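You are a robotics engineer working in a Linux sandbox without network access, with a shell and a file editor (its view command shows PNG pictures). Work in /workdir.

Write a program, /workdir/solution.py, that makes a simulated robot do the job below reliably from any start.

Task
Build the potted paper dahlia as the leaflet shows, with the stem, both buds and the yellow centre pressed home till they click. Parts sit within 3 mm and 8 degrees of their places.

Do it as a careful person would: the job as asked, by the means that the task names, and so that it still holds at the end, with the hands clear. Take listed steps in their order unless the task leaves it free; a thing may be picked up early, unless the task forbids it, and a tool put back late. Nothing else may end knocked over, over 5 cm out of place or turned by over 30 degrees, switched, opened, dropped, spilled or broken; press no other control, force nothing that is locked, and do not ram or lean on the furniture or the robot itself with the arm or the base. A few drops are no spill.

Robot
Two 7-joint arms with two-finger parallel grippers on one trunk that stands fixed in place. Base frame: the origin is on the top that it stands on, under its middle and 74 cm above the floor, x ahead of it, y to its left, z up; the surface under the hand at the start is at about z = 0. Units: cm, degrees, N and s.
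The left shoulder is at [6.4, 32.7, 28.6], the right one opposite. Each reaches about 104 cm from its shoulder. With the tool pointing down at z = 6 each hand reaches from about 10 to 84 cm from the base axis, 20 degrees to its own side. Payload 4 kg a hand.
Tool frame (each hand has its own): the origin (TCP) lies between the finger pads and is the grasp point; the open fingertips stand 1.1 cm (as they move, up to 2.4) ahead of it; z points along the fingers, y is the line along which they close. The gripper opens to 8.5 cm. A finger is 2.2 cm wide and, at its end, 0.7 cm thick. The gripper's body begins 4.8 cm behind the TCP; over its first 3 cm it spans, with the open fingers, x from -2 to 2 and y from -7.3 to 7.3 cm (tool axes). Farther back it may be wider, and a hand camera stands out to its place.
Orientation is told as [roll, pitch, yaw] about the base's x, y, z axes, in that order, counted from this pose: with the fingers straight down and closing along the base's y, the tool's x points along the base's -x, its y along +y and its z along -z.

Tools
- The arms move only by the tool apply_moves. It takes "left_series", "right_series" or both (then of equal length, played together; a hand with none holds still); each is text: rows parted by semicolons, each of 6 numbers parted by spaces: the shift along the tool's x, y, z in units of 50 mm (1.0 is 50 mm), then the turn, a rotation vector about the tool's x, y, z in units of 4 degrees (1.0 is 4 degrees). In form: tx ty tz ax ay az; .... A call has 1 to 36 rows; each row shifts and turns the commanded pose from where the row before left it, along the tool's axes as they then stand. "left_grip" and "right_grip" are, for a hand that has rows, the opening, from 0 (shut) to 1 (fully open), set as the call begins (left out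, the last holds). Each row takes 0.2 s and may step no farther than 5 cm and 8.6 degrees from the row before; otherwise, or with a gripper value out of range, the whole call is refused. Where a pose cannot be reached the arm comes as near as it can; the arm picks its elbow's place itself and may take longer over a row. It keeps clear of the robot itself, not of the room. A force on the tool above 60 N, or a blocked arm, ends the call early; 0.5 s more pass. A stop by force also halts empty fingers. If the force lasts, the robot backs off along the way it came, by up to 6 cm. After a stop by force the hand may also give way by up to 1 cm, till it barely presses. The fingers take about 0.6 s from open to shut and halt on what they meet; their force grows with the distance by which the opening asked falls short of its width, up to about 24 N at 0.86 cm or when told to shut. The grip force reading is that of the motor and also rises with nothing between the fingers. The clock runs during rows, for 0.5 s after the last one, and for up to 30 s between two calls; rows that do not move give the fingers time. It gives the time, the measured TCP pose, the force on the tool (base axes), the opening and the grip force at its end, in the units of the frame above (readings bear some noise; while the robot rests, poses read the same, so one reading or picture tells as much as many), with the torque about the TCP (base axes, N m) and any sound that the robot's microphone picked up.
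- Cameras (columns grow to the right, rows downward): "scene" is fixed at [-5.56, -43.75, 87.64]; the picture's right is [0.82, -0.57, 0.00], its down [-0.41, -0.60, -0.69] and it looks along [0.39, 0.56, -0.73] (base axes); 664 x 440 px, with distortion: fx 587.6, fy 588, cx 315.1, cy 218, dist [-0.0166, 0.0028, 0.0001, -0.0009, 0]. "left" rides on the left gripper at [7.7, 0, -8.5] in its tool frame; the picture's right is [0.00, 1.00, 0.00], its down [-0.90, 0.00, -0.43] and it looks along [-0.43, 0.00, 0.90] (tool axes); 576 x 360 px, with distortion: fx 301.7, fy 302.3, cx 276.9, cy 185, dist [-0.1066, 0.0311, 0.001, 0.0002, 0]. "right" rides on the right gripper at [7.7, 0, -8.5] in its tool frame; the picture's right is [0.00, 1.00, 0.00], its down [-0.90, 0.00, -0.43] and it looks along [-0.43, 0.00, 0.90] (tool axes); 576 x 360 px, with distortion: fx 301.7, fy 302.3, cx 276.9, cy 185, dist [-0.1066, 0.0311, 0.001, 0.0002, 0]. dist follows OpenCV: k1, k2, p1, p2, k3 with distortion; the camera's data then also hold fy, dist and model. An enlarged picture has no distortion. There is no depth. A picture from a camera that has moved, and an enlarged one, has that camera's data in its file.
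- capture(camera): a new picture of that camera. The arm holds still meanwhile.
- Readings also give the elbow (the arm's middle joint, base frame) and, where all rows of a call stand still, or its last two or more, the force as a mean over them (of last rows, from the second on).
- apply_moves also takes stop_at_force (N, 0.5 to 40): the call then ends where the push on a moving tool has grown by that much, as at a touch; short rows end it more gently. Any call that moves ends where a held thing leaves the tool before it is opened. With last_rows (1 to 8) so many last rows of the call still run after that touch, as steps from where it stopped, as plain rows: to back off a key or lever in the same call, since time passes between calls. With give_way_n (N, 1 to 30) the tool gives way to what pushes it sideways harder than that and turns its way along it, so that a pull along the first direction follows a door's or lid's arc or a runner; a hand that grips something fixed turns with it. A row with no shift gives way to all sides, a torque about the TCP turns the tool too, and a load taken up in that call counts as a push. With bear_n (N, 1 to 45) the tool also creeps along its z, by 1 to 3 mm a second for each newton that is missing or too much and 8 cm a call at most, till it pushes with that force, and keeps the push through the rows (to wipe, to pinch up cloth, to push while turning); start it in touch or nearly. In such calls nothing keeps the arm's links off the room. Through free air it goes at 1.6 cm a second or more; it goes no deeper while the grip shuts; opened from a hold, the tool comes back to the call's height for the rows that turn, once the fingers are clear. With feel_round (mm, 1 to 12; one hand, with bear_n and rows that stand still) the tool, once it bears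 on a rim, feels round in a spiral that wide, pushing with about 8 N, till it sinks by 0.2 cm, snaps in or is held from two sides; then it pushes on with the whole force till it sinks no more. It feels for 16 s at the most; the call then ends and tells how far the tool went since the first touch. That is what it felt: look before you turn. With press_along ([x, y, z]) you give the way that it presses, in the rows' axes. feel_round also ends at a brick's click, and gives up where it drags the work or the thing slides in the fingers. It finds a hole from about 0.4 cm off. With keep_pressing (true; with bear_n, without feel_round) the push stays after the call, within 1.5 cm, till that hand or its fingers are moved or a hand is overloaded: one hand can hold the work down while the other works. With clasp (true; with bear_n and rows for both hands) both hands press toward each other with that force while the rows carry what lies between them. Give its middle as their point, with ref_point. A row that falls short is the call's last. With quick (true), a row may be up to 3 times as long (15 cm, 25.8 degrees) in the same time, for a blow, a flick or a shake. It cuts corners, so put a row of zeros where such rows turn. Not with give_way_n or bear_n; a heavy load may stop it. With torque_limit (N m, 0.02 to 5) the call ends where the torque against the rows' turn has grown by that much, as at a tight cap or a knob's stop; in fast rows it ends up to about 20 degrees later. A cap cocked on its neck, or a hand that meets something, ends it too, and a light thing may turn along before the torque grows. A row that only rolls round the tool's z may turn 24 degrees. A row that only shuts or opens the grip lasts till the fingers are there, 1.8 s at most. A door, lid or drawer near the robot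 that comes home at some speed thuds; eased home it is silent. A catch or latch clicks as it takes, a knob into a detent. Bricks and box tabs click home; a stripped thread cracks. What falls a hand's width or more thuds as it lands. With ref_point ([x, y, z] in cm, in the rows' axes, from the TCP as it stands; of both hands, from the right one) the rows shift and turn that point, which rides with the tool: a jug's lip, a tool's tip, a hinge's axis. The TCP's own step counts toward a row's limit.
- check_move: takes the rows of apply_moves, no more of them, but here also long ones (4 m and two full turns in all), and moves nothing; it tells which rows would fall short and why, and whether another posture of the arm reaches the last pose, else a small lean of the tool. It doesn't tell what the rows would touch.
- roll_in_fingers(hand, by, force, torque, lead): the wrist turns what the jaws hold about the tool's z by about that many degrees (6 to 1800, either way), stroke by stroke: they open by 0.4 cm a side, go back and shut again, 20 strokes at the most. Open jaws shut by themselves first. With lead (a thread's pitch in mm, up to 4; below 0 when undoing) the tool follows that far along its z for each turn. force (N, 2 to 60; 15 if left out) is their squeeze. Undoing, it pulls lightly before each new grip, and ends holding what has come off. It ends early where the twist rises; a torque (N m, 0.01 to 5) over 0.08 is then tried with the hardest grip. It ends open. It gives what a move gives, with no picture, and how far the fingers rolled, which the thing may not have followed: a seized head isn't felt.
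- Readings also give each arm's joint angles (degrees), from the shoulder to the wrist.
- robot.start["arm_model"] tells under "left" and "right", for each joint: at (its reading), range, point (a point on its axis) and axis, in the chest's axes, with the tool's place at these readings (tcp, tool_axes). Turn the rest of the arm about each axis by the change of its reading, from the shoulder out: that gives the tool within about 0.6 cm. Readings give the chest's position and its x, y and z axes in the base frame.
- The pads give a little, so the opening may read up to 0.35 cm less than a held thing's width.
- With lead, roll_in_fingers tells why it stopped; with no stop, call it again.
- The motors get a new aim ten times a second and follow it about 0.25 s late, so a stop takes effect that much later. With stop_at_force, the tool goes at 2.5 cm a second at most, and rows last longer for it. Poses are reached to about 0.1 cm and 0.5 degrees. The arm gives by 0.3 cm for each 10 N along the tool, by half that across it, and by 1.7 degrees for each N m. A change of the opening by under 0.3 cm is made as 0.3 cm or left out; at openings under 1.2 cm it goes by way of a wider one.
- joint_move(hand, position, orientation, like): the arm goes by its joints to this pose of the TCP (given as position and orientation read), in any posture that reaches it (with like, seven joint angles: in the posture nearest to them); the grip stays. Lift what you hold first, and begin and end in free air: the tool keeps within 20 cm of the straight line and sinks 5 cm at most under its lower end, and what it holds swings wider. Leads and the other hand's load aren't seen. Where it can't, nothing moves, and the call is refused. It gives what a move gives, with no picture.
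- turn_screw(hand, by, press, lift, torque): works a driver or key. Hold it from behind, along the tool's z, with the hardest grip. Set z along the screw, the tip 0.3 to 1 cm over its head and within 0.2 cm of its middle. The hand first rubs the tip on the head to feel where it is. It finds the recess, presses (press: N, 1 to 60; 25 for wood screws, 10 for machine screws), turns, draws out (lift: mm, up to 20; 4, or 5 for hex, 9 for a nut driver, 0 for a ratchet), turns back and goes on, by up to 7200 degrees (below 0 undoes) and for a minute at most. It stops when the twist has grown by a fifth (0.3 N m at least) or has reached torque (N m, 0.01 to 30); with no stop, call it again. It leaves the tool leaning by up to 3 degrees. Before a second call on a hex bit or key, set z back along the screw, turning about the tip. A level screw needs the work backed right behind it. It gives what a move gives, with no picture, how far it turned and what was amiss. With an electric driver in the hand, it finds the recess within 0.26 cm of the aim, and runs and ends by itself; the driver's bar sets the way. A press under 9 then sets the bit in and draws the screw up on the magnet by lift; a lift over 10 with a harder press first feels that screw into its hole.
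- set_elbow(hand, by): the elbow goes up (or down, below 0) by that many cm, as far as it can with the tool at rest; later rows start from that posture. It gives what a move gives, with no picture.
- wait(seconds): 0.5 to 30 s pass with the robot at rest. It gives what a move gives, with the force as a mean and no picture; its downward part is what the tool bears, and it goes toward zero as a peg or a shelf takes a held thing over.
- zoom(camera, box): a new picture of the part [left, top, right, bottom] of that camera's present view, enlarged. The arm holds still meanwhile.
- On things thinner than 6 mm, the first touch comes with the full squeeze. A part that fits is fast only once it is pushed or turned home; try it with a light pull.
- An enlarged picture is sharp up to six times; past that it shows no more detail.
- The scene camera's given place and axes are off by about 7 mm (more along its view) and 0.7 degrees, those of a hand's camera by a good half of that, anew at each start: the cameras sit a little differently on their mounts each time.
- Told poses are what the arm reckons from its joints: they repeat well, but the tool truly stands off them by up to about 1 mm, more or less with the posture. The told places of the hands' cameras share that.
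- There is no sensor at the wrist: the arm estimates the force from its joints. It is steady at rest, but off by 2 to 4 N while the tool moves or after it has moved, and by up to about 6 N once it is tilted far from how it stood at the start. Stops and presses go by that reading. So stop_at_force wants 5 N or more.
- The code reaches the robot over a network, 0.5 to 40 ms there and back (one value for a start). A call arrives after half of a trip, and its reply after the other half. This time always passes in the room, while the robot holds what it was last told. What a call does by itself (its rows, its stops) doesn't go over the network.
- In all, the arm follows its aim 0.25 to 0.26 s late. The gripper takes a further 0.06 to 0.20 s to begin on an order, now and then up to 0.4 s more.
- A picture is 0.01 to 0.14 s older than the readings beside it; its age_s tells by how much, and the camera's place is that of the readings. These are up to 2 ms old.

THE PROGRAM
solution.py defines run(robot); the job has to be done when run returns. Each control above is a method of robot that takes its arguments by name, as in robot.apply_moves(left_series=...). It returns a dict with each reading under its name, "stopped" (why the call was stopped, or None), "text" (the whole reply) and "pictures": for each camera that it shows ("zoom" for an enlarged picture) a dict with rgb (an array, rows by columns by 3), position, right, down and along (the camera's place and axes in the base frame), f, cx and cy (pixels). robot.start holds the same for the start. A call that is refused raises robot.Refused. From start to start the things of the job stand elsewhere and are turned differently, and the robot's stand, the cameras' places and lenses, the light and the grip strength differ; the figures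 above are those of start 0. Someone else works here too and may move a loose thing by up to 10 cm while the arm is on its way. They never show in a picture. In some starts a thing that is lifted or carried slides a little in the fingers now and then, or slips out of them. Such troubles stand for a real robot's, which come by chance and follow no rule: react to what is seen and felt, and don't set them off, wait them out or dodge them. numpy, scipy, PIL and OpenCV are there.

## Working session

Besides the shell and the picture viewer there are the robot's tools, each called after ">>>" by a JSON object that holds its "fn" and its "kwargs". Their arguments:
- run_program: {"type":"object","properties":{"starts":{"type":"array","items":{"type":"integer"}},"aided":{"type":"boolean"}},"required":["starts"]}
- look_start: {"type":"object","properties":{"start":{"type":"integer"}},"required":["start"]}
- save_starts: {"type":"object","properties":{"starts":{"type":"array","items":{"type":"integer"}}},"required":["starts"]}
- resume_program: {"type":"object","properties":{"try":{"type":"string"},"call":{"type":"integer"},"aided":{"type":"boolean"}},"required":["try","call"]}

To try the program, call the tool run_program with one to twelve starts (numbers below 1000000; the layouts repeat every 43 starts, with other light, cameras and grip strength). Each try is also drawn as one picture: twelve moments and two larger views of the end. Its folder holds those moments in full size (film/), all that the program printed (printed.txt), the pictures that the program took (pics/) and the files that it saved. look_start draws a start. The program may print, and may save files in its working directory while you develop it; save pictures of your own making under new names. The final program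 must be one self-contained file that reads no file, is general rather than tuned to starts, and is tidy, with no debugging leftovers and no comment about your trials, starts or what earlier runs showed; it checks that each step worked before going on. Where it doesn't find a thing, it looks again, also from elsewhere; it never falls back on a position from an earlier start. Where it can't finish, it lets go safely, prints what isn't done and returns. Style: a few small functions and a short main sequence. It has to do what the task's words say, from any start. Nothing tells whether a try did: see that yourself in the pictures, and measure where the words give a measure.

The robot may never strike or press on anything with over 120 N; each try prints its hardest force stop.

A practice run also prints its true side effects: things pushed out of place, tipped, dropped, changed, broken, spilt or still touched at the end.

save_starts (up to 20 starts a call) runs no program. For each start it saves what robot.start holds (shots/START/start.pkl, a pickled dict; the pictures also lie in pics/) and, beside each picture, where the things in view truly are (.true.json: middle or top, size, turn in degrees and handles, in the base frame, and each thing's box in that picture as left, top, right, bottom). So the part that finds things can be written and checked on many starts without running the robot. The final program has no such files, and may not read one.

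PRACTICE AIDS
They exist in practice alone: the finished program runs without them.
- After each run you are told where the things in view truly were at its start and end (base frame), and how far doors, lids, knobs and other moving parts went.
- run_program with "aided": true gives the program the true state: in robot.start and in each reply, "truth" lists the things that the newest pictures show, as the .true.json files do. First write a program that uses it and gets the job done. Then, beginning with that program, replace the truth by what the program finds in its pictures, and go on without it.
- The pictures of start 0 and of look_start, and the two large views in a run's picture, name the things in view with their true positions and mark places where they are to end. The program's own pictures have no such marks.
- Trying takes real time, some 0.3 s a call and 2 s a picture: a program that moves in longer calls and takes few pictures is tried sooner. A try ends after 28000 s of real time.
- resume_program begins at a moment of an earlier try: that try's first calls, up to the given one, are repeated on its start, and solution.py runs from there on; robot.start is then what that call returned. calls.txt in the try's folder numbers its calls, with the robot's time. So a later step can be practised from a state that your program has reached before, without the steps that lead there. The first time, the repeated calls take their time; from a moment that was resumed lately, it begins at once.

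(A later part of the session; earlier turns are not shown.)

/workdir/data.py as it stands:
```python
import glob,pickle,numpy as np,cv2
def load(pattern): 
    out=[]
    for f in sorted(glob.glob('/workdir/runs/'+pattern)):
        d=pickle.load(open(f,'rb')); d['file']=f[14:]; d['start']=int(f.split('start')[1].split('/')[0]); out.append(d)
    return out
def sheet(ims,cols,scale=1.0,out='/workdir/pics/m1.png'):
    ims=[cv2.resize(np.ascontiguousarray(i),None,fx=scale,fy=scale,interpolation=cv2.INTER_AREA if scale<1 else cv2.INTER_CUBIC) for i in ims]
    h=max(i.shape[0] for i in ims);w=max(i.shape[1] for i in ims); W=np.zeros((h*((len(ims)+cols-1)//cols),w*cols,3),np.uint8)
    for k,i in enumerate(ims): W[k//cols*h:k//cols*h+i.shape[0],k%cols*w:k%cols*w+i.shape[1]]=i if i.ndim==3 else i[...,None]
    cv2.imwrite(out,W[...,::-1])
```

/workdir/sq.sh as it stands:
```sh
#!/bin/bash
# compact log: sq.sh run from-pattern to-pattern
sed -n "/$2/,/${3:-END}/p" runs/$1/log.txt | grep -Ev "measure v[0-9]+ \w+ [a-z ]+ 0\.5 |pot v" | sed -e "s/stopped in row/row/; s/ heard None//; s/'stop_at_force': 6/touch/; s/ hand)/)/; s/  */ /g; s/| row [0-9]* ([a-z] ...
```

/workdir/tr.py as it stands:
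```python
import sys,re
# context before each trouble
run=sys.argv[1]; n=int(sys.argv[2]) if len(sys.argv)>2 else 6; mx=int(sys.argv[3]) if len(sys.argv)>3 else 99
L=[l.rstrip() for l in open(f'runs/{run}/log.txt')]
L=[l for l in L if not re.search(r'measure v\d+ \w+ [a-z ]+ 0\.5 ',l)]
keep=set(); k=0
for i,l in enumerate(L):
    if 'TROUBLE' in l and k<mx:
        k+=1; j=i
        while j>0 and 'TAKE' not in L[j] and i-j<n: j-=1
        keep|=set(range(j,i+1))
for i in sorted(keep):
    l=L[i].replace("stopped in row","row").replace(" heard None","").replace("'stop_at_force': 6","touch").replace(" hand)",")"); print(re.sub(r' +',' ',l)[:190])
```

>>> {"fn": "run_program", "kwargs": {"starts": [2065,2069,2073,2077,2081,2085,2089,2093,2097,2101,2103,2106]}}

```text
start 2065: the program ran to its end; ended at 1611 s after 588 calls; force stops 0; side effects: none; picture: runs/042_start2065/film.png
truly, at the start (base frame, cm): plaster-filled pot middle [28.8, -5.4, 3.8], turned 57.0 degrees; leaf ring middle [47.4, 39.8, 0.7], turned 97.0 degrees; large petal ring middle [22.1, -36.5, 1.3], turned -95.0 degrees; medium petal ring middle [39.2, 18.2, 1.6], turned -6.0 degrees; small petal ring middle [15.4, 6.8, 1.6], turned 116.0 degrees; dahlia stem middle [42.5, -25.0, 8.6], turned -90.0 degrees; dahlia bud middle [53.7, -1.4, 0.8], turned 102.0 degrees; dahlia bud middle [50.9, -19.2, 0.8], turned 9.0 degrees; dahlia centre middle [46.8, -2.3, 1.0], turned 64.0 degrees; drilled block middle [42.5, -25.0, 1.4], turned -90.0 degrees; leaflet middle [67.4, 4.4, 13.3], turned -92.0 degrees; dye tub middle [72.0, -41.5, 2.7], turned -115.0 degrees; dye tub middle [74.0, -36.0, 2.7], turned -80.0 degrees
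truly, at the end (base frame, cm): plaster-filled pot middle [28.9, -5.4, 3.8], turned 57.0 degrees; leaf ring middle [28.8, -5.0, 15.2], turned 102.0 degrees; large petal ring middle [28.7, -5.5, 17.2], turned -114.0 degrees; medium petal ring middle [26.3, -6.6, 20.0], turned 137.0 degrees; small petal ring middle [15.4, 6.8, 1.6], turned 116.0 degrees; dahlia stem middle [28.9, -5.4, 13.3], turned 135.0 degrees; dahlia bud middle [27.3, -7.9, 8.8], turned -90.0 degrees; dahlia bud middle [30.5, -2.9, 8.8], turned 30.0 degrees; dahlia centre middle [43.1, 2.8, 1.0], turned 4.0 degrees
the medium ring slipped out of the fingers
the medium ring is nowhere to be seen
the medium ring is nowhere to be seen
the medium ring is nowhere to be seen
the medium ring is nowhere to be seen
the medium ring is nowhere to be seen
not built in: medium ring, small ring, centre

start 2069: the program ran to its end; ended at 790 s after 387 calls; force stops 0; side effects: none; picture: runs/042_start2069/film.png
truly, at the start (base frame, cm): plaster-filled pot middle [24.9, -17.5, 3.8], turned -10.0 degrees; leaf ring middle [32.5, -48.5, 0.7], turned -6.0 degrees; large petal ring middle [36.8, 2.7, 1.3], turned -142.0 degrees; medium petal ring middle [3.8, -46.3, 1.6], turned 112.0 degrees; small petal ring middle [17.1, -37.9, 1.6], turned 42.0 degrees; dahlia stem middle [10.2, 1.5, 8.6], turned 79.0 degrees; dahlia bud middle [11.1, -18.4, 0.8], turned 90.0 degrees; dahlia bud middle [5.2, 16.3, 0.8], turned 22.0 degrees; dahlia centre middle [1.4, -26.3, 1.0], turned -63.0 degrees
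truly, at the end (base frame, cm): leaf ring middle [25.1, -17.2, 15.2], turned 69.0 degrees; large petal ring middle [25.1, -17.5, 17.2], turned 51.0 degrees; medium petal ring middle [25.0, -17.7, 18.8], turned -61.0 degrees; small petal ring middle [25.0, -17.6, 20.2], turned 146.0 degrees; dahlia stem middle [25.0, -17.6, 13.3], turned 48.0 degrees; dahlia centre middle [25.0, -17.6, 21.5], turned 25.0 degrees
the left arm is stuck: it found no way there; nothing moved

start 2073: the program ran to its end; ended at 561 s after 293 calls; force stops 0; side effects: none; picture: runs/042_start2073/film.png
truly, at the start (base frame, cm): plaster-filled pot middle [14.8, 20.1, 3.8], turned -83.0 degrees; leaf ring middle [29.3, 52.9, 0.7], turned -116.0 degrees; large petal ring middle [22.2, -17.3, 1.3], turned 133.0 degrees; medium petal ring middle [34.3, 25.8, 1.6], turned 135.0 degrees; small petal ring middle [44.9, 8.0, 1.6], turned -49.0 degrees; dahlia stem middle [41.5, -15.6, 8.6], turned -89.0 degrees; dahlia bud middle [17.2, 5.7, 0.8], turned -139.0 degrees; dahlia bud middle [47.7, -4.8, 0.8], turned -27.0 degrees; dahlia centre middle [53.1, 18.8, 1.0], turned 11.0 degrees; drilled block middle [41.5, -15.6, 1.4], turned -89.0 degrees; leaflet middle [67.8, 12.0, 13.3], turned -88.0 degrees; ribbon reel middle [63.5, 61.5, 1.1], turned -90.0 degrees
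truly, at the end (base frame, cm): plaster-filled pot middle [14.8, 20.1, 3.8], turned -83.0 degrees; leaf ring middle [15.1, 20.4, 15.2], turned 48.0 degrees; large petal ring middle [15.0, 20.1, 17.2], turned -8.0 degrees; medium petal ring middle [14.8, 20.2, 18.8], turned 157.0 degrees; small petal ring middle [14.8, 20.1, 20.2], turned -98.0 degrees; dahlia stem middle [14.8, 20.1, 13.3], turned -30.0 degrees; dahlia bud middle [15.2, 17.2, 8.8], turned -30.0 degrees; dahlia centre middle [14.8, 20.1, 21.5], turned -48.0 degrees

start 2077: the program ran to its end; ended at 561 s after 303 calls; force stops 0; side effects: none; picture: runs/042_start2077/film.png
truly, at the start (base frame, cm): plaster-filled pot middle [33.9, 5.0, 3.8], turned -84.0 degrees; leaf ring middle [37.3, 32.9, 0.7], turned 68.0 degrees; large petal ring middle [22.9, -14.2, 1.3], turned -82.0 degrees; medium petal ring middle [49.6, 3.2, 1.6], turned 87.0 degrees; small petal ring middle [11.8, 13.3, 1.6], turned 41.0 degrees; dahlia stem middle [44.9, -21.1, 8.6], turned -65.0 degrees; dahlia bud middle [48.3, 16.8, 0.8], turned 51.0 degrees; dahlia bud middle [36.6, -34.2, 0.8], turned 169.0 degrees; dahlia centre middle [23.3, 12.7, 1.0], turned 53.0 degrees; leaflet middle [66.6, 5.1, 13.3], turned -89.0 degrees; drilled block middle [44.9, -21.1, 1.4], turned -65.0 degrees; ribbon reel middle [63.5, 51.5, 1.1], turned -90.0 degrees
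truly, at the end (base frame, cm): plaster-filled pot middle [33.9, 5.0, 3.8], turned -84.0 degrees; leaf ring middle [34.1, 5.4, 15.2], turned 67.0 degrees; large petal ring middle [34.1, 5.1, 17.2], turned 36.0 degrees; medium petal ring middle [33.8, 5.1, 18.8], turned 155.0 degrees; small petal ring middle [34.0, 5.0, 20.2], turned 70.0 degrees; dahlia stem middle [33.9, 5.0, 13.3], turned -75.0 degrees; dahlia bud middle [33.6, 8.0, 8.8], turned 45.0 degrees; dahlia centre middle [33.9, 5.0, 21.5], turned 78.0 degrees

start 2081: the program ran to its end; ended at 590 s after 322 calls; force stops 0; side effects: none; picture: runs/042_start2081/film.png
truly, at the start (base frame, cm): plaster-filled pot middle [43.1, -1.6, 3.8], turned 127.0 degrees; leaf ring middle [27.1, 38.8, 0.7], turned 21.0 degrees; large petal ring middle [14.3, -6.9, 1.3], turned 97.0 degrees; medium petal ring middle [44.0, 15.4, 1.6], turned -83.0 degrees; small petal ring middle [26.5, 6.5, 1.6], turned -138.0 degrees; dahlia stem middle [41.5, -28.2, 8.6], turned -93.0 degrees; dahlia bud middle [51.4, -23.1, 0.8], turned -14.0 degrees; dahlia bud middle [33.4, -34.2, 0.8], turned 9.0 degrees; dahlia centre middle [30.6, 16.1, 1.0], turned -126.0 degrees; drilled block middle [41.5, -28.2, 1.4], turned -93.0 degrees; leaflet middle [67.3, 1.4, 13.3], turned -87.0 degrees
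truly, at the end (base frame, cm): plaster-filled pot middle [43.1, -1.6, 3.8], turned 127.0 degrees; leaf ring middle [43.4, -1.5, 15.2], turned 21.0 degrees; large petal ring middle [43.0, -1.6, 17.2], turned -145.0 degrees; medium petal ring middle [43.1, -1.5, 18.8], turned 111.0 degrees; small petal ring middle [43.1, -1.6, 20.2], turned -108.0 degrees; dahlia stem middle [43.1, -1.6, 13.3], turned -139.0 degrees; dahlia bud middle [41.3, 0.8, 8.8], turned 137.0 degrees; dahlia bud middle [44.9, -4.0, 8.8], turned -61.0 degrees; dahlia centre middle [43.1, -1.6, 21.5], turned 78.0 degrees

start 2085: the program ran to its end; ended at 1085 s after 616 calls; force stops 0; side effects: dahlia small broken; picture: runs/042_start2085/film.png
truly, at the start (base frame, cm): plaster-filled pot middle [29.8, 14.4, 3.8], turned -80.0 degrees; leaf ring middle [7.9, 48.1, 0.7], turned 97.0 degrees; large petal ring middle [20.3, -9.5, 1.3], turned -166.0 degrees; medium petal ring middle [25.9, 37.2, 1.6], turned 93.0 degrees; small petal ring middle [17.3, 20.9, 1.6], turned -138.0 degrees; dahlia stem middle [39.0, -7.6, 8.6], turned -90.0 degrees; dahlia bud middle [45.7, 14.5, 0.8], turned 104.0 degrees; dahlia bud middle [27.8, 3.3, 0.8], turned -52.0 degrees; dahlia centre middle [40.6, 8.3, 1.0], turned 99.0 degrees; ribbon reel middle [58.5, 66.5, 1.1], turned -90.0 degrees; drilled block middle [39.0, -7.6, 1.4], turned -90.0 degrees; leaflet middle [63.1, 21.9, 13.3], turned -84.0 degrees; crepe fold middle [67.0, 65.0, 1.8], turned -89.0 degrees; crepe fold middle [67.0, 65.0, 0.6], turned -94.0 degrees; ribbon reel middle [56.5, 73.5, 1.1], turned -90.0 degrees; ribbon reel middle [51.0, 79.0, 1.1], turned -90.0 degrees
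truly, at the end (base frame, cm): plaster-filled pot middle [30.1, 14.7, 3.8], turned -80.0 degrees; leaf ring middle [29.8, 15.0, 15.2], turned 127.0 degrees; large petal ring middle [30.0, 14.9, 17.2], turned 124.0 degrees; medium petal ring middle [30.0, 14.9, 18.8], turned 98.0 degrees; small petal ring middle [30.0, 14.7, 20.2], turned -75.0 degrees; dahlia stem middle [30.1, 14.7, 13.3], turned 45.0 degrees; dahlia bud middle [30.6, 11.8, 8.8], turned -60.0 degrees; dahlia bud middle [29.5, 17.7, 8.8], turned 59.0 degrees; dahlia centre middle [30.1, 14.7, 21.5], turned -89.0 degrees
the small ring does not go in
the small ring does not go in

start 2089: the program ran to its end; ended at 553 s after 312 calls; force stops 0; side effects: none; picture: runs/042_start2089/film.png
truly, at the start (base frame, cm): plaster-filled pot middle [30.8, 1.0, 3.8], turned -28.0 degrees; leaf ring middle [40.3, 40.1, 0.7], turned -87.0 degrees; large petal ring middle [29.6, -24.0, 1.3], turned 7.0 degrees; medium petal ring middle [44.2, 19.4, 1.6], turned 40.0 degrees; small petal ring middle [18.0, 22.8, 1.6], turned 112.0 degrees; dahlia stem middle [41.9, -19.4, 8.6], turned -90.0 degrees; dahlia bud middle [17.9, -16.3, 0.8], turned 153.0 degrees; dahlia bud middle [50.6, -30.2, 0.8], turned 162.0 degrees; dahlia centre middle [11.3, -7.4, 1.0], turned 177.0 degrees; drilled block middle [41.9, -19.4, 1.4], turned -90.0 degrees; leaflet middle [67.0, 5.6, 13.3], turned -86.0 degrees
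truly, at the end (base frame, cm): plaster-filled pot middle [30.9, 1.0, 3.8], turned -28.0 degrees; leaf ring middle [31.2, 1.2, 15.2], turned 31.0 degrees; large petal ring middle [30.8, 1.1, 17.2], turned 128.0 degrees; medium petal ring middle [30.9, 1.1, 18.8], turned 40.0 degrees; small petal ring middle [30.9, 1.0, 20.2], turned -100.0 degrees; dahlia stem middle [30.9, 1.0, 13.3], turned -60.0 degrees; dahlia bud middle [33.5, -0.4, 8.8], turned -43.0 degrees; dahlia centre middle [30.9, 1.0, 21.5], turned 63.0 degrees

start 2093: the program ran to its end; ended at 609 s after 320 calls; force stops 0; side effects: none; picture: runs/042_start2093/film.png
truly, at the start (base frame, cm): plaster-filled pot middle [36.7, 1.6, 3.8], turned 5.0 degrees; leaf ring middle [35.2, 42.1, 0.7], turned -28.0 degrees; large petal ring middle [17.0, -9.8, 1.3], turned -173.0 degrees; medium petal ring middle [35.3, 17.0, 1.6], turned -91.0 degrees; small petal ring middle [15.0, 14.7, 1.6], turned 32.0 degrees; dahlia stem middle [37.2, -17.8, 8.6], turned -88.0 degrees; dahlia bud middle [24.1, 7.4, 0.8], turned -44.0 degrees; dahlia bud middle [47.3, -19.3, 0.8], turned 48.0 degrees; dahlia centre middle [45.0, -8.1, 1.0], turned -51.0 degrees; drilled block middle [37.2, -17.8, 1.4], turned -88.0 degrees; leaflet middle [59.8, 4.0, 13.3], turned -91.0 degrees; ribbon reel middle [58.5, 51.5, 1.1], turned -90.0 degrees; crepe fold middle [67.0, 50.0, 1.8], turned -89.0 degrees; crepe fold middle [67.0, 50.0, 0.6], turned -94.0 degrees; ribbon reel middle [56.5, 58.5, 1.1], turned -90.0 degrees; dye tub middle [67.0, -36.5, 2.7], turned -115.0 degrees
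truly, at the end (base frame, cm): plaster-filled pot middle [36.7, 1.5, 3.8], turned 5.0 degrees; leaf ring middle [36.8, 1.8, 15.2], turned 65.0 degrees; large petal ring middle [36.6, 1.6, 17.2], turned 155.0 degrees; medium petal ring middle [36.6, 1.5, 18.8], turned -136.0 degrees; small petal ring middle [36.7, 1.6, 20.2], turned 154.0 degrees; dahlia stem middle [36.7, 1.5, 13.3], turned -72.0 degrees; dahlia bud middle [33.7, 1.3, 8.8], turned 139.0 degrees; dahlia centre middle [36.7, 1.5, 21.5], turned 89.0 degrees

start 2097: the program ran to its end; ended at 724 s after 432 calls; force stops 0; side effects: none; picture: runs/042_start2097/film.png
truly, at the start (base frame, cm): plaster-filled pot middle [13.7, 18.6, 3.8], turned -9.0 degrees; leaf ring middle [42.4, 38.4, 0.7], turned -86.0 degrees; large petal ring middle [15.1, -4.6, 1.3], turned -12.0 degrees; medium petal ring middle [30.7, 20.6, 1.6], turned 178.0 degrees; small petal ring middle [41.8, 15.6, 1.6], turned 128.0 degrees; dahlia stem middle [40.0, -14.0, 8.6], turned -77.0 degrees; dahlia bud middle [31.1, -21.7, 0.8], turned 91.0 degrees; dahlia bud middle [34.2, 0.5, 0.8], turned -79.0 degrees; dahlia centre middle [54.4, -11.9, 1.0], turned -89.0 degrees; drilled block middle [40.0, -14.0, 1.4], turned -77.0 degrees; leaflet middle [67.4, 18.8, 13.3], turned -86.0 degrees; dye tub middle [72.0, -26.5, 2.7], turned -115.0 degrees; dye tub middle [74.0, -21.0, 2.7], turned -80.0 degrees
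truly, at the end (base frame, cm): plaster-filled pot middle [13.7, 18.7, 3.8], turned -9.0 degrees; leaf ring middle [14.0, 18.3, 15.2], turned -59.0 degrees; large petal ring middle [13.7, 18.6, 17.2], turned -115.0 degrees; medium petal ring middle [13.6, 18.7, 18.8], turned 178.0 degrees; small petal ring middle [13.7, 18.7, 20.2], turned -132.0 degrees; dahlia stem middle [13.7, 18.7, 13.3], turned -36.0 degrees; dahlia bud middle [10.8, 19.2, 8.8], turned -146.0 degrees; dahlia bud middle [16.7, 18.2, 8.8], turned -13.0 degrees; dahlia centre middle [13.7, 18.7, 21.5], turned -43.0 degrees
the fingers missed the medium ring
the small ring slipped out of the fingers
the small ring does not lie in the fingers as it should

start 2101: the program ran to its end; ended at 644 s after 333 calls; force stops 0; side effects: none; picture: runs/042_start2101/film.png
truly, at the start (base frame, cm): plaster-filled pot middle [34.0, 8.2, 3.8], turned 88.0 degrees; leaf ring middle [36.0, 50.6, 0.7], turned 5.0 degrees; large petal ring middle [18.4, -17.5, 1.3], turned -174.0 degrees; medium petal ring middle [40.0, 28.1, 1.6], turned -50.0 degrees; small petal ring middle [18.9, 20.2, 1.6], turned -89.0 degrees; dahlia stem middle [33.5, -13.0, 8.6], turned -86.0 degrees; dahlia bud middle [27.8, 30.2, 0.8], turned 49.0 degrees; dahlia bud middle [37.6, -15.8, 0.8], turned -43.0 degrees; dahlia centre middle [19.8, -1.1, 1.0], turned 98.0 degrees; ribbon reel middle [58.5, 61.5, 1.1], turned -90.0 degrees; crepe fold middle [67.0, 60.0, 1.8], turned -89.0 degrees; leaflet middle [61.1, 8.1, 13.3], turned -85.0 degrees; crepe fold middle [67.0, 60.0, 0.6], turned -94.0 degrees; ribbon reel middle [56.5, 68.5, 1.1], turned -90.0 degrees; drilled block middle [33.5,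 -13.0, 1.4], turned -86.0 degrees; ribbon reel middle [51.0, 74.0, 1.1], turned -90.0 degrees
truly, at the end (base frame, cm): plaster-filled pot middle [34.0, 8.2, 3.8], turned 88.0 degrees; leaf ring middle [33.6, 8.0, 15.2], turned -157.0 degrees; large petal ring middle [34.0, 8.1, 17.2], turned -59.0 degrees; medium petal ring middle [33.9, 8.1, 18.8], turned -108.0 degrees; small petal ring middle [34.0, 8.2, 20.2], turned 86.0 degrees; dahlia stem middle [34.0, 8.2, 13.3], turned -85.0 degrees; dahlia bud middle [33.9, 5.2, 8.8], turned -44.0 degrees; dahlia centre middle [34.0, 8.2, 21.5], turned -157.0 degrees

start 2103: the program ran to its end; ended at 569 s after 314 calls; force stops 1, the hardest at 60 N; side effects: none; picture: runs/042_start2103/film.png
truly, at the start (base frame, cm): plaster-filled pot middle [30.4, 29.1, 3.8], turned -81.0 degrees; leaf ring middle [28.1, 55.6, 0.7], turned 84.0 degrees; large petal ring middle [15.7, -14.0, 1.3], turned 47.0 degrees; medium petal ring middle [34.4, 14.2, 1.6], turned -72.0 degrees; small petal ring middle [17.3, 14.9, 1.6], turned 6.0 degrees; dahlia stem middle [44.0, -9.4, 8.6], turned -89.0 degrees; dahlia bud middle [15.4, 1.1, 0.8], turned 163.0 degrees; dahlia bud middle [48.9, -24.4, 0.8], turned -164.0 degrees; dahlia centre middle [29.8, -28.3, 1.0], turned 115.0 degrees; drilled block middle [44.0, -9.4, 1.4], turned -89.0 degrees; leaflet middle [65.7, 20.8, 13.3], turned -104.0 degrees; dye tub middle [74.0, -21.0, 2.7], turned -80.0 degrees; dye tub middle [72.0, -26.5, 2.7], turned -115.0 degrees
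truly, at the end (base frame, cm): plaster-filled pot middle [30.5, 29.1, 3.8], turned -81.0 degrees; leaf ring middle [30.4, 28.7, 15.2], turned -97.0 degrees; large petal ring middle [30.6, 29.1, 17.2], turned 48.0 degrees; medium petal ring middle [30.4, 29.1, 18.8], turned 154.0 degrees; small petal ring middle [30.4, 29.1, 20.2], turned -29.0 degrees; dahlia stem middle [30.5, 29.1, 13.3], turned -45.0 degrees; dahlia bud middle [30.9, 26.1, 8.8], turned -44.0 degrees; dahlia centre middle [30.5, 29.1, 21.5], turned -75.0 degrees

start 2106: the program ran to its end; ended at 672 s after 363 calls; force stops 0; side effects: none; picture: runs/042_start2106/film.png
truly, at the start (base frame, cm): plaster-filled pot middle [15.7, 4.8, 3.8], turned 49.0 degrees; leaf ring middle [32.2, 48.4, 0.7], turned 172.0 degrees; large petal ring middle [25.1, -28.5, 1.3], turned -16.0 degrees; medium petal ring middle [34.3, 21.2, 1.6], turned -57.0 degrees; small petal ring middle [16.3, 22.5, 1.6], turned 106.0 degrees; dahlia stem middle [40.7, -12.4, 8.6], turned -94.0 degrees; dahlia bud middle [33.0, 5.2, 0.8], turned -10.0 degrees; dahlia bud middle [44.0, -28.3, 0.8], turned 48.0 degrees; dahlia centre middle [17.6, -15.4, 1.0], turned -146.0 degrees; leaflet middle [59.7, 7.1, 13.3], turned -96.0 degrees; drilled block middle [40.7, -12.4, 1.4], turned -94.0 degrees; dye tub middle [69.0, -26.0, 2.7], turned -80.0 degrees; dye tub middle [67.0, -31.5, 2.7], turned -115.0 degrees
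truly, at the end (base frame, cm): leaf ring middle [15.8, 5.2, 15.2], turned 91.0 degrees; large petal ring middle [15.9, 4.7, 17.2], turned -50.0 degrees; medium petal ring middle [15.9, 5.0, 18.8], turned 64.0 degrees; small petal ring middle [15.9, 4.8, 20.2], turned -151.0 degrees; dahlia stem middle [15.8, 4.8, 13.3], turned 10.0 degrees; dahlia bud middle [17.8, 7.1, 8.8], turned 14.0 degrees; dahlia bud middle [13.9, 2.5, 8.8], turned -145.0 degrees; dahlia centre middle [15.8, 4.8, 21.5], turned 37.0 degrees
the large ring is no longer where it was
```

```bash
cd /workdir; echo 2065; python3 tr.py 042_start2065 8 1; grep "IN PLACE" runs/042_start2065/log.txt | head -2; echo 2085; ./sq.sh 042_start2085 "TAKE small" | head -62
```

```text
2065
[251 487] TAKE medium ring -1 cost 0.2 width 1.8 lean -0 (39.1 18.1 3.3)
[255 509] measure v70 right medium ring 0.3 q 0.44 mid (39.25 18.12 1.65) tilt 0 az -180
[257 511] measure v71 right medium ring 0.15 q 0.43 mid (39.23 18.17 1.71) tilt 0 az -180
[260 516] right {touch} (39.26 18.20 3.52) F (-1 0 1) gap 2.39 | row 9 (right): FORCE
[265 522] grip v72 medium ring q 0.37 F 24.7 gap 1.67 at (-0.03 0.01 1.92) lean (-1.0 0.1) tilt 1
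[267 531] right {} (28.73 -5.40 30.48) F (-1 0 -0) gap 0.0 | row 3 (right): the held thing left the tool
[267 531] TROUBLE carry the medium ring slipped out of the fingers
[288  588] IN PLACE None
[351  802] IN PLACE None
2085
[276 532] TAKE small ring -1 cost 4.0 width 4.95 lean 8 (17.1 20.4 3.3)
[279 540] measure v81 right small ring 0.3 q 0.40 mid (17.19 20.89 1.62) tilt 0 az -180
[281 541] measure v82 right small ring 0.15 q 0.38 mid (17.22 20.87 1.63) tilt 0 az -180
[302 563] squeezed gap 4.32 force 13.8
[305 567] grip v83 small ring q 0.32 F 13.9 gap 4.28 at (-0.14 0.00 2.28) lean (7.8 -0.3) tilt 0
[307 571] carried cost 0.0 (29.6 14.7 22.2)
[315 579] seat v85 q 0.39 (29.97 14.74 18.60) moved (-0.10 -0.07 0.00) 
[316 579] grip v86 small ring q 0.34 F 13.6 gap 4.28 at (-0.25 0.00 2.45) lean (6.8 0.7) tilt 1
[318 584] right {touch} (29.37 14.57 24.62) F (-1 0 3) gap 4.28 
[327 593] seat v88 q 0.37 (29.97 14.74 18.60) moved (-0.00 0.00 0.00) 
[328 593] grip v89 small ring q 0.36 F 13.6 gap 4.28 at (-0.36 -0.00 2.60) lean (5.6 0.8) tilt 1
[330 599] right {touch} (29.39 14.60 24.65) F (-1 -0 2) gap 4.28 
[331 601] right {'bear_n': 8} (29.40 14.65 24.64) F (-2 -1 8) gap 4.32 | None
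[341 612] seat v91 q 0.36 (29.95 14.77 18.60) moved (-0.01 0.03 0.00) 
[342 612] grip v92 small ring q 0.38 F 13.9 gap 4.28 at (-0.44 -0.00 2.71) lean (4.7 0.4) tilt 1
[344 617] right {touch} (29.31 14.51 24.68) F (-2 -1 3) gap 4.28 
[345 620] right {'bear_n': 8} (29.36 14.51 24.66) F (-2 0 8) gap 4.32 | None
[355 631] seat v94 q 0.36 (30.00 14.70 18.60) moved (0.05 -0.07 0.00) 
[356 631] grip v95 small ring q 0.35 F 13.7 gap 4.28 at (-0.65 0.03 2.41) lean (3.4 -1.2) tilt 2
[358 636] right {touch} (29.24 14.51 24.34) F (-0 1 2) gap 4.28 
[359 639] right {'bear_n': 8} (29.27 14.55 24.32) F (-1 -0 9) gap 4.28 | None
[361 642] TROUBLE enter the small ring does not go in
[364 647] PUT DOWN small ring (17.2 20.9 0.0)
[396 711] measure v111 left small ring 0.2 q 0.32 mid (30.08 15.26 19.94) tilt 0 az -180
[398 712] IN PLACE None
[423 756] TAKE small ring -1 cost 2.2 width 4.95 lean -0 (16.7 21.3 3.3)
[427 779] measure v131 right small ring 0.3 q 0.35 mid (16.61 20.75 1.58) tilt 0 az -180
[429 780] measure v132 right small ring 0.15 q 0.32 mid (16.64 20.78 1.54) tilt 0 az -180
[450 802] squeezed gap 4.28 force 11.4
[453 806] grip v133 small ring q 0.36 F 12.4 gap 4.28 at (-0.18 0.05 2.19) lean (-1.7 0.2) tilt 2
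[455 814] carried cost 0.1 (30.0 14.8 22.2)
[463 824] seat v135 q 0.36 (30.11 14.79 18.60) moved (0.10 0.09 0.00) 
[464 824] grip v136 small ring q 0.37 F 12.5 gap 4.28 at (-0.39 0.07 2.12) lean (-5.6 0.0) tilt 4
[466 830] right {touch} (30.16 15.04 24.27) F (-1 -1 2) gap 4.28 
[475 841] seat v138 q 0.35 (30.11 14.80 18.60) moved (0.00 0.02 0.00) 
[476 841] grip v139 small ring q 0.38 F 12.4 gap 4.28 at (-0.43 0.07 2.18) lean (-7.7 -0.5) tilt 2
[478 846] right {touch} (30.11 14.96 24.28) F (-2 0 3) gap 4.28 
[479 848] right {'bear_n': 8} (30.11 15.00 24.27) F (-2 -0 8) gap 4.28 | None
[489 860] seat v141 q 0.34 (30.13 14.78 18.60) moved (0.02 -0.02 0.00) 
[490 860] grip v142 small ring q 0.39 F 12.2 gap 4.28 at (-0.48 0.07 2.24) lean (-8.6 -1.2) tilt 1
[492 866] right {touch} (30.07 15.00 24.29) F (-2 -1 2) gap 4.28 
[493 868] right {'bear_n': 8} (30.13 15.07 24.24) F (-2 -0 8) gap 4.28 | None
[503 880] seat v144 q 0.35 (30.12 14.79 18.60) moved (-0.00 0.01 0.00) 
[504 880] grip v145 small ring q 0.39 F 12.1 gap 4.28 at (-0.48 0.07 2.14) lean (-9.2 -2.6) tilt 1
[506 884] right {touch} (30.26 14.94 24.25) F (-0 1 2) gap 4.28 
[507 887] right {'bear_n': 8} (30.23 14.97 24.24) F (-1 -1 8) gap 4.28 | None
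[509 890] TROUBLE enter the small ring does not go in
[512 900] PUT DOWN small ring (16.6 20.8 -0.1)
[532 940] TAKE small ring -1 cost 5.0 width 4.95 lean -16 (16.0 20.0 3.2)
[535 954] measure v154 right small ring 0.3 q 0.38 mid (16.37 20.63 1.57) tilt 0 az -180
[537 956] measure v155 right small ring 0.15 q 0.33 mid (16.34 20.62 1.55) tilt 0 az -180
[555 976] squeezed gap 4.48 force 16.3
[558 979] grip v156 small ring q 0.35 F 15.5 gap 4.48 at (-0.15 0.01 2.25) lean (-20.9 0.8) tilt 5
[560 987] carried cost 0.0 (30.1 14.1 22.2)
[568 995] seat v158 q 0.37 (30.09 14.83 18.60) moved (-0.03 0.04 0.00) 
[569 995] grip v159 small ring q 0.30 F 15.4 gap 4.48 at (-0.14 0.01 2.21) lean (-18.7 1.4) tilt 2
[571 1001] right {touch} (30.00 14.29 23.33) F (-2 -1 -1) gap 4.45 
[572 1004] right {'bear_n': 8} (30.09 14.32 21.65) F (-2 -1 6) gap 4.39 | None
[573 1005] entered (0.05 0.08 -0.44)
[576 1009] TAKE centre -1 cost 0.4 width 2.2 lean -70 (40.9 6.3 2.7)
[579 1020] measure v160 right centre 0.3 q 0.50 mid (40.56 8.14 1.05) tilt 84 az 99
[581 1021] measure v161 right centre 0.15 q 0.49 mid (40.57 8.19 1.04) tilt 84 az 99
```

```bash
cd /workdir && echo 2097; python3 tr.py 042_start2097 8; echo 2069; python3 tr.py 042_start2069 6; echo 2103; grep -B4 -A3 -E "60 N|overload|above" runs/042_start2103/log.txt | cut -c1-170
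```

```text
2097
[205 334] TAKE medium ring -1 cost 0.5 width 1.8 lean -0 (30.8 20.6 3.3)
[208 345] measure v69 right medium ring 0.3 q 0.43 mid (30.94 20.51 1.63) tilt 0 az -180
[210 346] measure v70 right medium ring 0.15 q 0.40 mid (30.89 20.68 1.69) tilt 0 az -180
[214 352] TROUBLE take the fingers missed the medium ring
[259 442] TAKE small ring -1 cost 0.5 width 4.95 lean -0 (41.7 15.5 3.3)
[262 448] measure v87 right small ring 0.3 q 0.42 mid (41.78 15.78 1.63) tilt 0 az -180
[264 450] measure v88 right small ring 0.15 q 0.41 mid (41.77 15.72 1.67) tilt 0 az -180
[276 464] squeezed gap 4.92 force 11.1
[279 468] grip v89 small ring q 0.43 F 11.0 gap 4.92 at (0.02 0.01 1.86) lean (2.1 -0.0) tilt 2
[280 471] right {} (33.12 11.29 39.00) F (-1 0 0) gap 4.39 heard thud | stopped (right): the held thing left the tool
[280 471] TROUBLE carry the small ring slipped out of the fingers
[298 506] TAKE small ring -1 cost 4.9 width 4.95 lean -24 (37.1 8.9 3.3)
[301 519] measure v101 right small ring 0.3 q 0.40 mid (36.98 9.59 1.75) tilt 48 az 140
[303 520] measure v102 right small ring 0.15 q 0.39 mid (36.84 9.55 1.74) tilt 48 az 140
[318 536] squeezed gap 4.85 force 13.2
[321 540] TROUBLE check_grip the small ring does not lie in the fingers as it should
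2069
[130 250] squeezed gap 2.42 force 12.4
[133 253] grip v34 bud q 0.43 F 12.5 gap 2.42 at (-0.34 -0.00 1.66) lean (51.2 -0.4) tilt 80
[134 253] REFUSED joint_move it found no way there; nothing moved left (20 -17 39) (76 34 -45 74 69 106 63)
[135 253] REFUSED joint_move it found no way there; nothing moved left (8 -1 43) (107 12 -17 88 42 106 -42)
[137 257] REFUSED joint_move it found no way there; nothing moved left (8 -1 43) (107 12 -17 88 42 106 -42)
[138 257] REFUSED joint_move it found no way there; nothing moved left (6 3 43) (122 8 -3 92 36 107 -69)
[138 257] TROUBLE carry the left arm is stuck: it found no way there; nothing moved
2103
[182  317] TAKE large ring 1 cost 0.7 width 1.8 lean -0 (15.7 -13.7 3.2)
[185  337] measure v67 left large ring 0.3 q 0.44 mid (15.51 -14.04 1.38) tilt 0 az -180
[187  338] measure v68 left large ring 0.15 q 0.44 mid (15.51 -14.05 1.42) tilt 0 az -180
[190  343]     left {'stop_at_force': 6} (15.50 -14.05 3.19) F (-2 -2 1) gap 2.41 heard None | stopped in row 9 (left hand): FORCE
[192  344]     left {} (15.46 -14.16 3.13) F (0 -1 0) gap 1.8 heard None | stopped in row 1 (left hand): the force on the tool passed its limit at 60 N (the readings
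[195  348] grip v69 large ring q 0.46 F 26.6 gap 1.8 at (0.03 0.00 1.69) lean (-0.1 -0.1) tilt 0
[197  365] carried cost 0.7 (30.6 29.1 18.9)
[205  373] seat v71 q 0.39 (30.49 29.12 15.80) moved (-0.07 0.03 0.00) 
```

```bash
cd /workdir && grep -n -E "crack" runs/042_start2085/log.txt runs/042_start2085/calls.txt | cut -c1-200; cat > t24.py <<'EOF'
import glob,re,collections,numpy as np
rows=[]; D=collections.defaultdict(list); N=collections.Counter()
for f in sorted(glob.glob('runs/0[34]*/log.txt')):
    if f[5:8] not in ('030','031','038','041','042'): continue
    seq=[]; out=[]
    def flush(end=''):
        if seq and key:
            a=np.array(seq); d=np.diff(a,axis=0)
            big=[x for x in d if np.linalg.norm(x)>0.22]
            if big or end: out.append(f"{key[0][:6]}{key[1]} z0={a[0,2]:.2f} "+' '.join('(%.2f,%.2f)'%(x[0],x[2]) for x in big)+end)
            D[key].append(a[0,2])
        elif end: out.append(f'{key[0][:6]}{key[1]} '+end)
        seq.clear()
    key=None
    for l in open(f):
        m=re.search(r'TAKE ([a-z ]+) -?1 cost \S+ width (\S+) lean (\S+)',l)
        if m: flush(); key=(m[1],int(m[3])); N[m[1]]+=1
        m=re.search(r'grip v\d+ .* at \((\S+) (\S+) (\S+)\)',l)
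        if m: seq.append([float(m[i]) for i in (1,2,3)])
        if 'TROUBLE' in l and 'slipped' in l: flush(' OUT')
    flush()
    if out: print(f[5:-8].replace('start',''),' | '.join(out))
print(N)
for k in sorted(D):
    if 'ring' in k[0]: print(k,len(D[k]),np.percentile(D[k],[0,25,50,75,100]).round(2))
EOF
python3 t24.py
```

```text
030_0 medium0  OUT | small 0 z0=2.01 (0.01,-0.34)
030_10 bud-76 z0=1.52 (0.22,0.06) | bud60 z0=1.86  OUT
030_36 small 0 z0=1.79 (-0.01,-0.21)
030_55 bud-68 z0=1.54 (-0.17,0.15)
030_57 bud60 z0=1.61 (-0.45,-0.44)
030_59 bud-68 z0=0.85 (0.08,0.85)
031_100 bud-68 z0=0.79 (0.18,0.70)
031_103 bud-68 z0=1.65 (-0.19,0.14)
031_65 bud-68 z0=1.60 (-0.24,0.28) | medium0  OUT | medium32  OUT | medium40  OUT
031_83 large 0  OUT
031_85 bud32 z0=1.80 (-0.02,-0.31) | medium0 z0=2.07  OUT
031_96 bud40 z0=1.72 (0.03,-0.40)
038_64 bud-68 z0=1.60 (0.59,0.04)
038_69 centre-78  OUT
038_74 small 0 z0=1.80 (-0.14,-0.47)
038_78 bud-68 z0=1.57 (-0.19,0.18)
038_82 centre-70 z0=1.70 (-0.21,0.13)
041_1032 bud-76 z0=1.38 (-0.18,0.20)
041_1036 medium0 z0=1.91  OUT
041_1040 centre-70 z0=1.55 (-0.17,0.16)
041_1060 bud-76 z0=1.59 (-0.23,0.06)
041_1068 centre0  OUT
041_1073 bud-76 z0=1.49 (0.21,0.10) | centre-70 z0=1.69 (-0.22,0.16)
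042_2065 bud-76 z0=1.53 (-0.21,0.07) | medium0 z0=1.92  OUT
042_2085 bud-68 z0=1.59 (-0.18,0.18) | small 8 z0=2.28 (-0.21,-0.30) | small 0 z0=2.19 (-0.21,-0.07)
042_2097 small 0 z0=1.86  OUT
042_2101 centre-70 z0=1.75 (-0.13,-0.24)
Counter({'bud': 155, 'centre': 70, 'medium ring': 69, 'leaf ring': 64, 'large ring': 63, 'small ring': 61, 'stem': 60})
('large ring', -16) 8 [1.39 1.46 1.48 1.51 1.56]
('large ring', 0) 45 [1.33 1.69 1.71 1.72 1.74]
('large ring', 16) 6 [1.46 1.73 1.74 1.75 1.75]
('leaf ring', -32) 3 [1.74 1.76 1.79 1.79 1.79]
('leaf ring', -24) 1 [1.73 1.73 1.73 1.73 1.73]
('leaf ring', -16) 25 [1.37 1.45 1.47 1.51 1.65]
('leaf ring', 0) 18 [1.5  1.54 1.56 1.57 1.59]
('leaf ring', 16) 10 [1.36 1.56 1.58 1.59 1.62]
('medium ring', -32) 1 [1.55 1.55 1.55 1.55 1.55]
('medium ring', -16) 3 [1.59 1.6  1.6  1.64 1.67]
('medium ring', 0) 46 [1.9  1.94 1.95 1.97 2.07]
('medium ring', 16) 5 [1.84 1.85 1.87 1.91 1.91]
('medium ring', 24) 2 [1.94 1.95 1.96 1.96 1.97]
('small ring', -32) 1 [1.68 1.68 1.68 1.68 1.68]
('small ring', -16) 1 [2.25 2.25 2.25 2.25 2.25]
('small ring', -8) 2 [1.86 1.93 2.   2.08 2.15]
('small ring', 0) 39 [1.75 1.81 1.87 1.92 2.19]
('small ring', 8) 12 [1.84 1.87 1.92 1.99 2.28]
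('small ring', 16) 2 [1.96 1.97 1.98 1.99 2.  ]
```

```bash
cd /workdir && python3 lv.py 042_start2085 80 82 83 86 95 136 042_start2097 88 89 103
```

```text
(no output)
```

View /workdir/pics/m1.png

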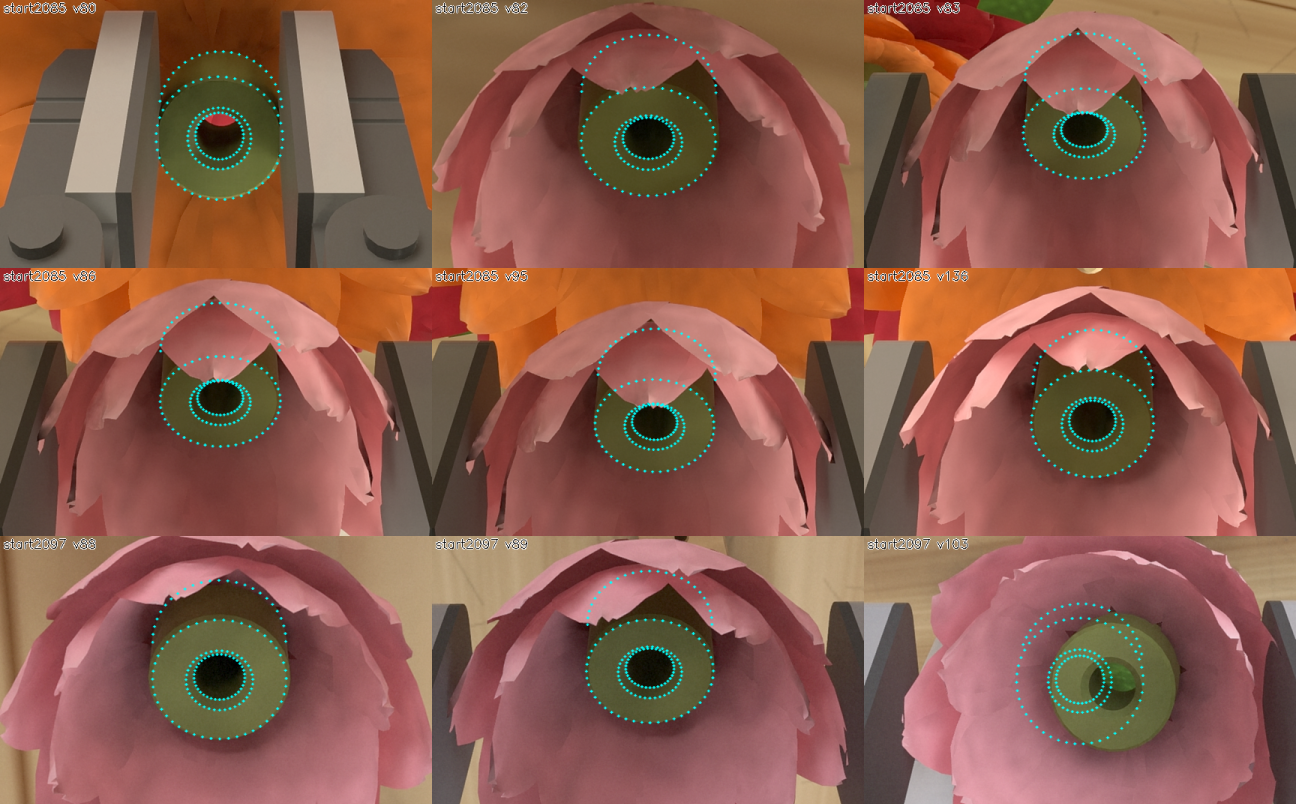

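```bash
cd /workdir && ls runs/042_start2085 | grep -v "^v[0-9]"; sed -n 283,304p runs/042_start2085/calls.txt | cut -c1-200; ./sq.sh 042_start2085 "TAKE centre" | tail -12
```

```text
bench361.pkl
bench509.pkl
calls.txt
film
film.png
fits.pkl
log.txt
pics
printed.txt
solution.py
283 545.5 s apply_moves
284 546.5 s apply_moves
285 547.4 s apply_moves
286 548.4 s wait
287 549.3 s apply_moves
288 550.2 s apply_moves
289 551.2 s wait
290 552.3 s apply_moves
291 553.3 s apply_moves
292 554.3 s wait
293 555.2 s apply_moves
294 556.1 s apply_moves
295 557.1 s wait
296 558.2 s apply_moves
297 559.3 s apply_moves
298 560.4 s wait
299 561.3 s apply_moves
300 562.2 s apply_moves
301 563.2 s wait
302 564.3 s apply_moves
303 567.2 s apply_moves
304 567.2 s zoom
[592 1045] carried cost 0.0 (30.8 13.6 23.3)
[595 1049] seat v163 q 0.39 (30.03 14.77 20.00) moved (-0.06 -0.06 0.00) 
[596 1049] grip v164 centre q 0.19 F 41.3 gap 2.16 at (-0.53 -0.02 1.76) lean (-70.0 0.0) tilt 0
[598 1052] right {touch} (30.74 13.60 24.64) F (-2 0 -4) gap 2.16 
[602 1055] seat v165 q 0.39 (30.04 14.81 20.00) moved (0.01 0.04 0.00) 
[603 1055] grip v166 centre q 0.19 F 40.8 gap 2.16 at (-0.53 -0.02 1.76) lean (-70.0 0.0) tilt 0
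[605 1059] right {touch} (30.79 13.52 24.66) F (-2 1 -2) gap 2.16 
[606 1064] right {'bear_n': 8, 'feel_round': 5} (30.49 13.44 23.60) F (-2 0 -2) gap 2.16 | row 3 (right): it sank and bears again, or is held from two sides
[607 1066] entered (-0.34 -0.13 0.26)
[611 1074] right {touch} (30.49 13.98 24.63) F (-3 0 -4) gap 0.0 
[612 1076] right {'bear_n': 18} (30.46 14.16 24.32) F (-3 0 18) gap 0.0 heard snap | None
[616 1085] END real 1517 cpu 96 pictures 166
```

```bash
cd /workdir && cat > t25.py <<'EOF'
import glob,re,collections,numpy as np
G=collections.defaultdict(list); T=collections.defaultdict(list); ST=[]
for f in sorted(glob.glob('runs/0[34]*/log.txt')):
    if f[5:8] not in ('030','031','038','041','042'): continue
    key=None
    for l in open(f):
        m=re.search(r'TAKE ([a-z ]+) -?1 cost \S+ width (\S+) lean (\S+)',l)
        if m: key=(m[1],int(m[3])); first=True
        m=re.search(r'grip v\d+ .* F (\S+) gap (\S+) at \((\S+) (\S+) (\S+)\)',l)
        if m:
            if key[0]=='stem': ST.append((f[5:-8],float(m[3]),float(m[5])))
            if first: G[key[0]].append(float(m[2]))
            first=False
            t=re.search(r'TRUE \((\S+) (\S+) (\S+)\) tilt (\S+)',l)
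            if t and key[0] in('medium ring','large ring'):
                c=np.array([float(t[i]) for i in (1,2,3)]); a=np.radians(key[1]); ax=np.array([-np.sin(a),0,-np.cos(a)])
                top=c+ax*(1.4-(1.6 if key[0][0]=='m' else 1.35)); d=(2.37-top[2])/np.cos(a)
                T[key].append((d,top[0]-d*ax[0],float(m[5])-top[2]))
for k in('medium ring','large ring','leaf ring'): print(k,np.histogram(G[k],[1.6,1.66,1.70,1.74,1.78,1.85])[0])
for k in sorted(T): v=np.array(T[k]); print(k,len(v),'depth',np.percentile(v[:,0],[0,50,100]).round(2),'x at tip',np.percentile(v[:,1],[0,50,100]).round(2),'z err',np.median(v[:,2]).round(2))
z=np.array([s[2] for s in ST]); print('stem z',np.percentile(z,[0,5,50,95,100]),[s for s in ST if abs(s[2])>0.25])
EOF
python3 t25.py; for r in 030_start0 031_start65 031_start83 031_start85; do grep -B3 "left the tool" runs/$r/log.txt | cut -c1-150 | tail -4; done
```

```text
medium ring [ 3 17  3 13 20]
large ring [ 1 16  4 25 13]
leaf ring [ 4 14  2 19 18]
('large ring', -16) 7 depth [0.62 0.72 0.83] x at tip [-1.12 -0.83 -0.74] z err -0.35
('large ring', 0) 57 depth [0.52 0.6  0.7 ] x at tip [-0.33 -0.08  0.19] z err -0.06
('large ring', 16) 13 depth [0.58 0.66 0.83] x at tip [0.55 0.82 1.03] z err 0.01
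('medium ring', -16) 5 depth [0.43 0.48 0.5 ] x at tip [-0.88 -0.82 -0.8 ] z err -0.39
('medium ring', 0) 53 depth [-0.67  0.42  0.6 ] x at tip [-0.28 -0.04  0.16] z err 0.01
('medium ring', 16) 6 depth [0.49 0.57 0.69] x at tip [0.71 0.8  1.08] z err 0.09
('medium ring', 24) 4 depth [0.47 0.57 0.63] x at tip [0.73 0.81 0.95] z err 0.11
stem z [-0.17   -0.0605  0.      0.39    2.42  ] [('030_start10', -0.04, 2.42), ('030_start10', -0.05, 2.42), ('030_start36', -0.05, 0.77), ('030_start36', -0.06, 0.78), ('041_start1068', 0.01, 0.36), ('041_start1068', 0.0, 0.37), ('042_start2077', 0.2, 1.46), ('042_start2077', 0.2, 1.46)]
[274  511] measure v79 right small ring 0.3 q 0.40 mid (29.31 26.11 1.63) tilt 0 az -180 ERR (-0.09 0.01 0.03) tilt 0 yaw 118.0
[276  512] measure v80 right small ring 0.15 q 0.36 mid (29.27 26.13 1.69) tilt 0 az -180 ERR (-0.13 0.03 0.09) tilt 0 yaw 118.0
[281  519]     right {} (29.28 26.15 3.42) F (-1 -1 0) gap 4.89 heard None | stopped in row 1 (right hand): the held thing left the tool
[284  523]     right {} (29.27 26.15 3.45) F (-2 -1 1) gap 4.65 heard None | stopped in row 1 (right hand): the held thing left the tool
[376  775]     left {'stop_at_force': 6} (37.77 4.95 3.39) F (-1 2 5) gap 2.41 heard None | stopped in row 7 (left hand): FORCE
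[381  782] TROUBLE check_grip the medium ring does not lie in the fingers as it should
[383  786] TROUBLE clear_hands the left arm did not get where it was to go
[384  786]     left {} (37.55 4.51 21.71) F (-0 3 1) gap 0.0 heard None | stopped in row 3 (left hand): the held thing left the tool
[154  290] measure v39 left large ring 0.3 q 0.48 mid (24.92 -14.57 1.40) tilt 0 az -180 ERR (0.02 -0.07 0.10) tilt 0 yaw 123.0
[156  291] measure v40 left large ring 0.15 q 0.49 mid (24.92 -14.59 1.46) tilt 0 az -180 ERR (0.02 -0.09 0.16) tilt 0 yaw 123.0
[159  296]     left {'stop_at_force': 6} (24.86 -14.61 3.22) F (-0 0 1) gap 2.37 heard None | stopped in row 9 (left hand): FORCE
[162  299]     left {} (24.98 -14.56 7.29) F (-0 1 -1) gap 0.0 heard None | stopped in row 3 (left hand): the held thing left the tool
[285  532] measure v88 right medium ring 0.15 q 0.45 mid (34.30 21.34 1.68) tilt 0 az -180 ERR (-0.00 0.14 0.08) tilt 0 yaw -57.0
[288  537]     right {'stop_at_force': 6} (34.32 21.36 3.36) F (0 -0 1) gap 2.35 heard None | stopped in row 9 (right hand): FORCE
[293  543] grip v89 medium ring q 0.38 F 6.2 gap 1.17 at (-0.02 0.02 2.07) lean (-0.9 0.4) tilt 1 TRUE (0.15 -0.27 2.84) tilt 1 err (-0.17 0.29 -0.97)
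[294  544]     right {} (30.16 12.76 38.97) F (-2 0 -0) gap 0.0 heard thud | stopped (right hand): the held thing left the tool
```

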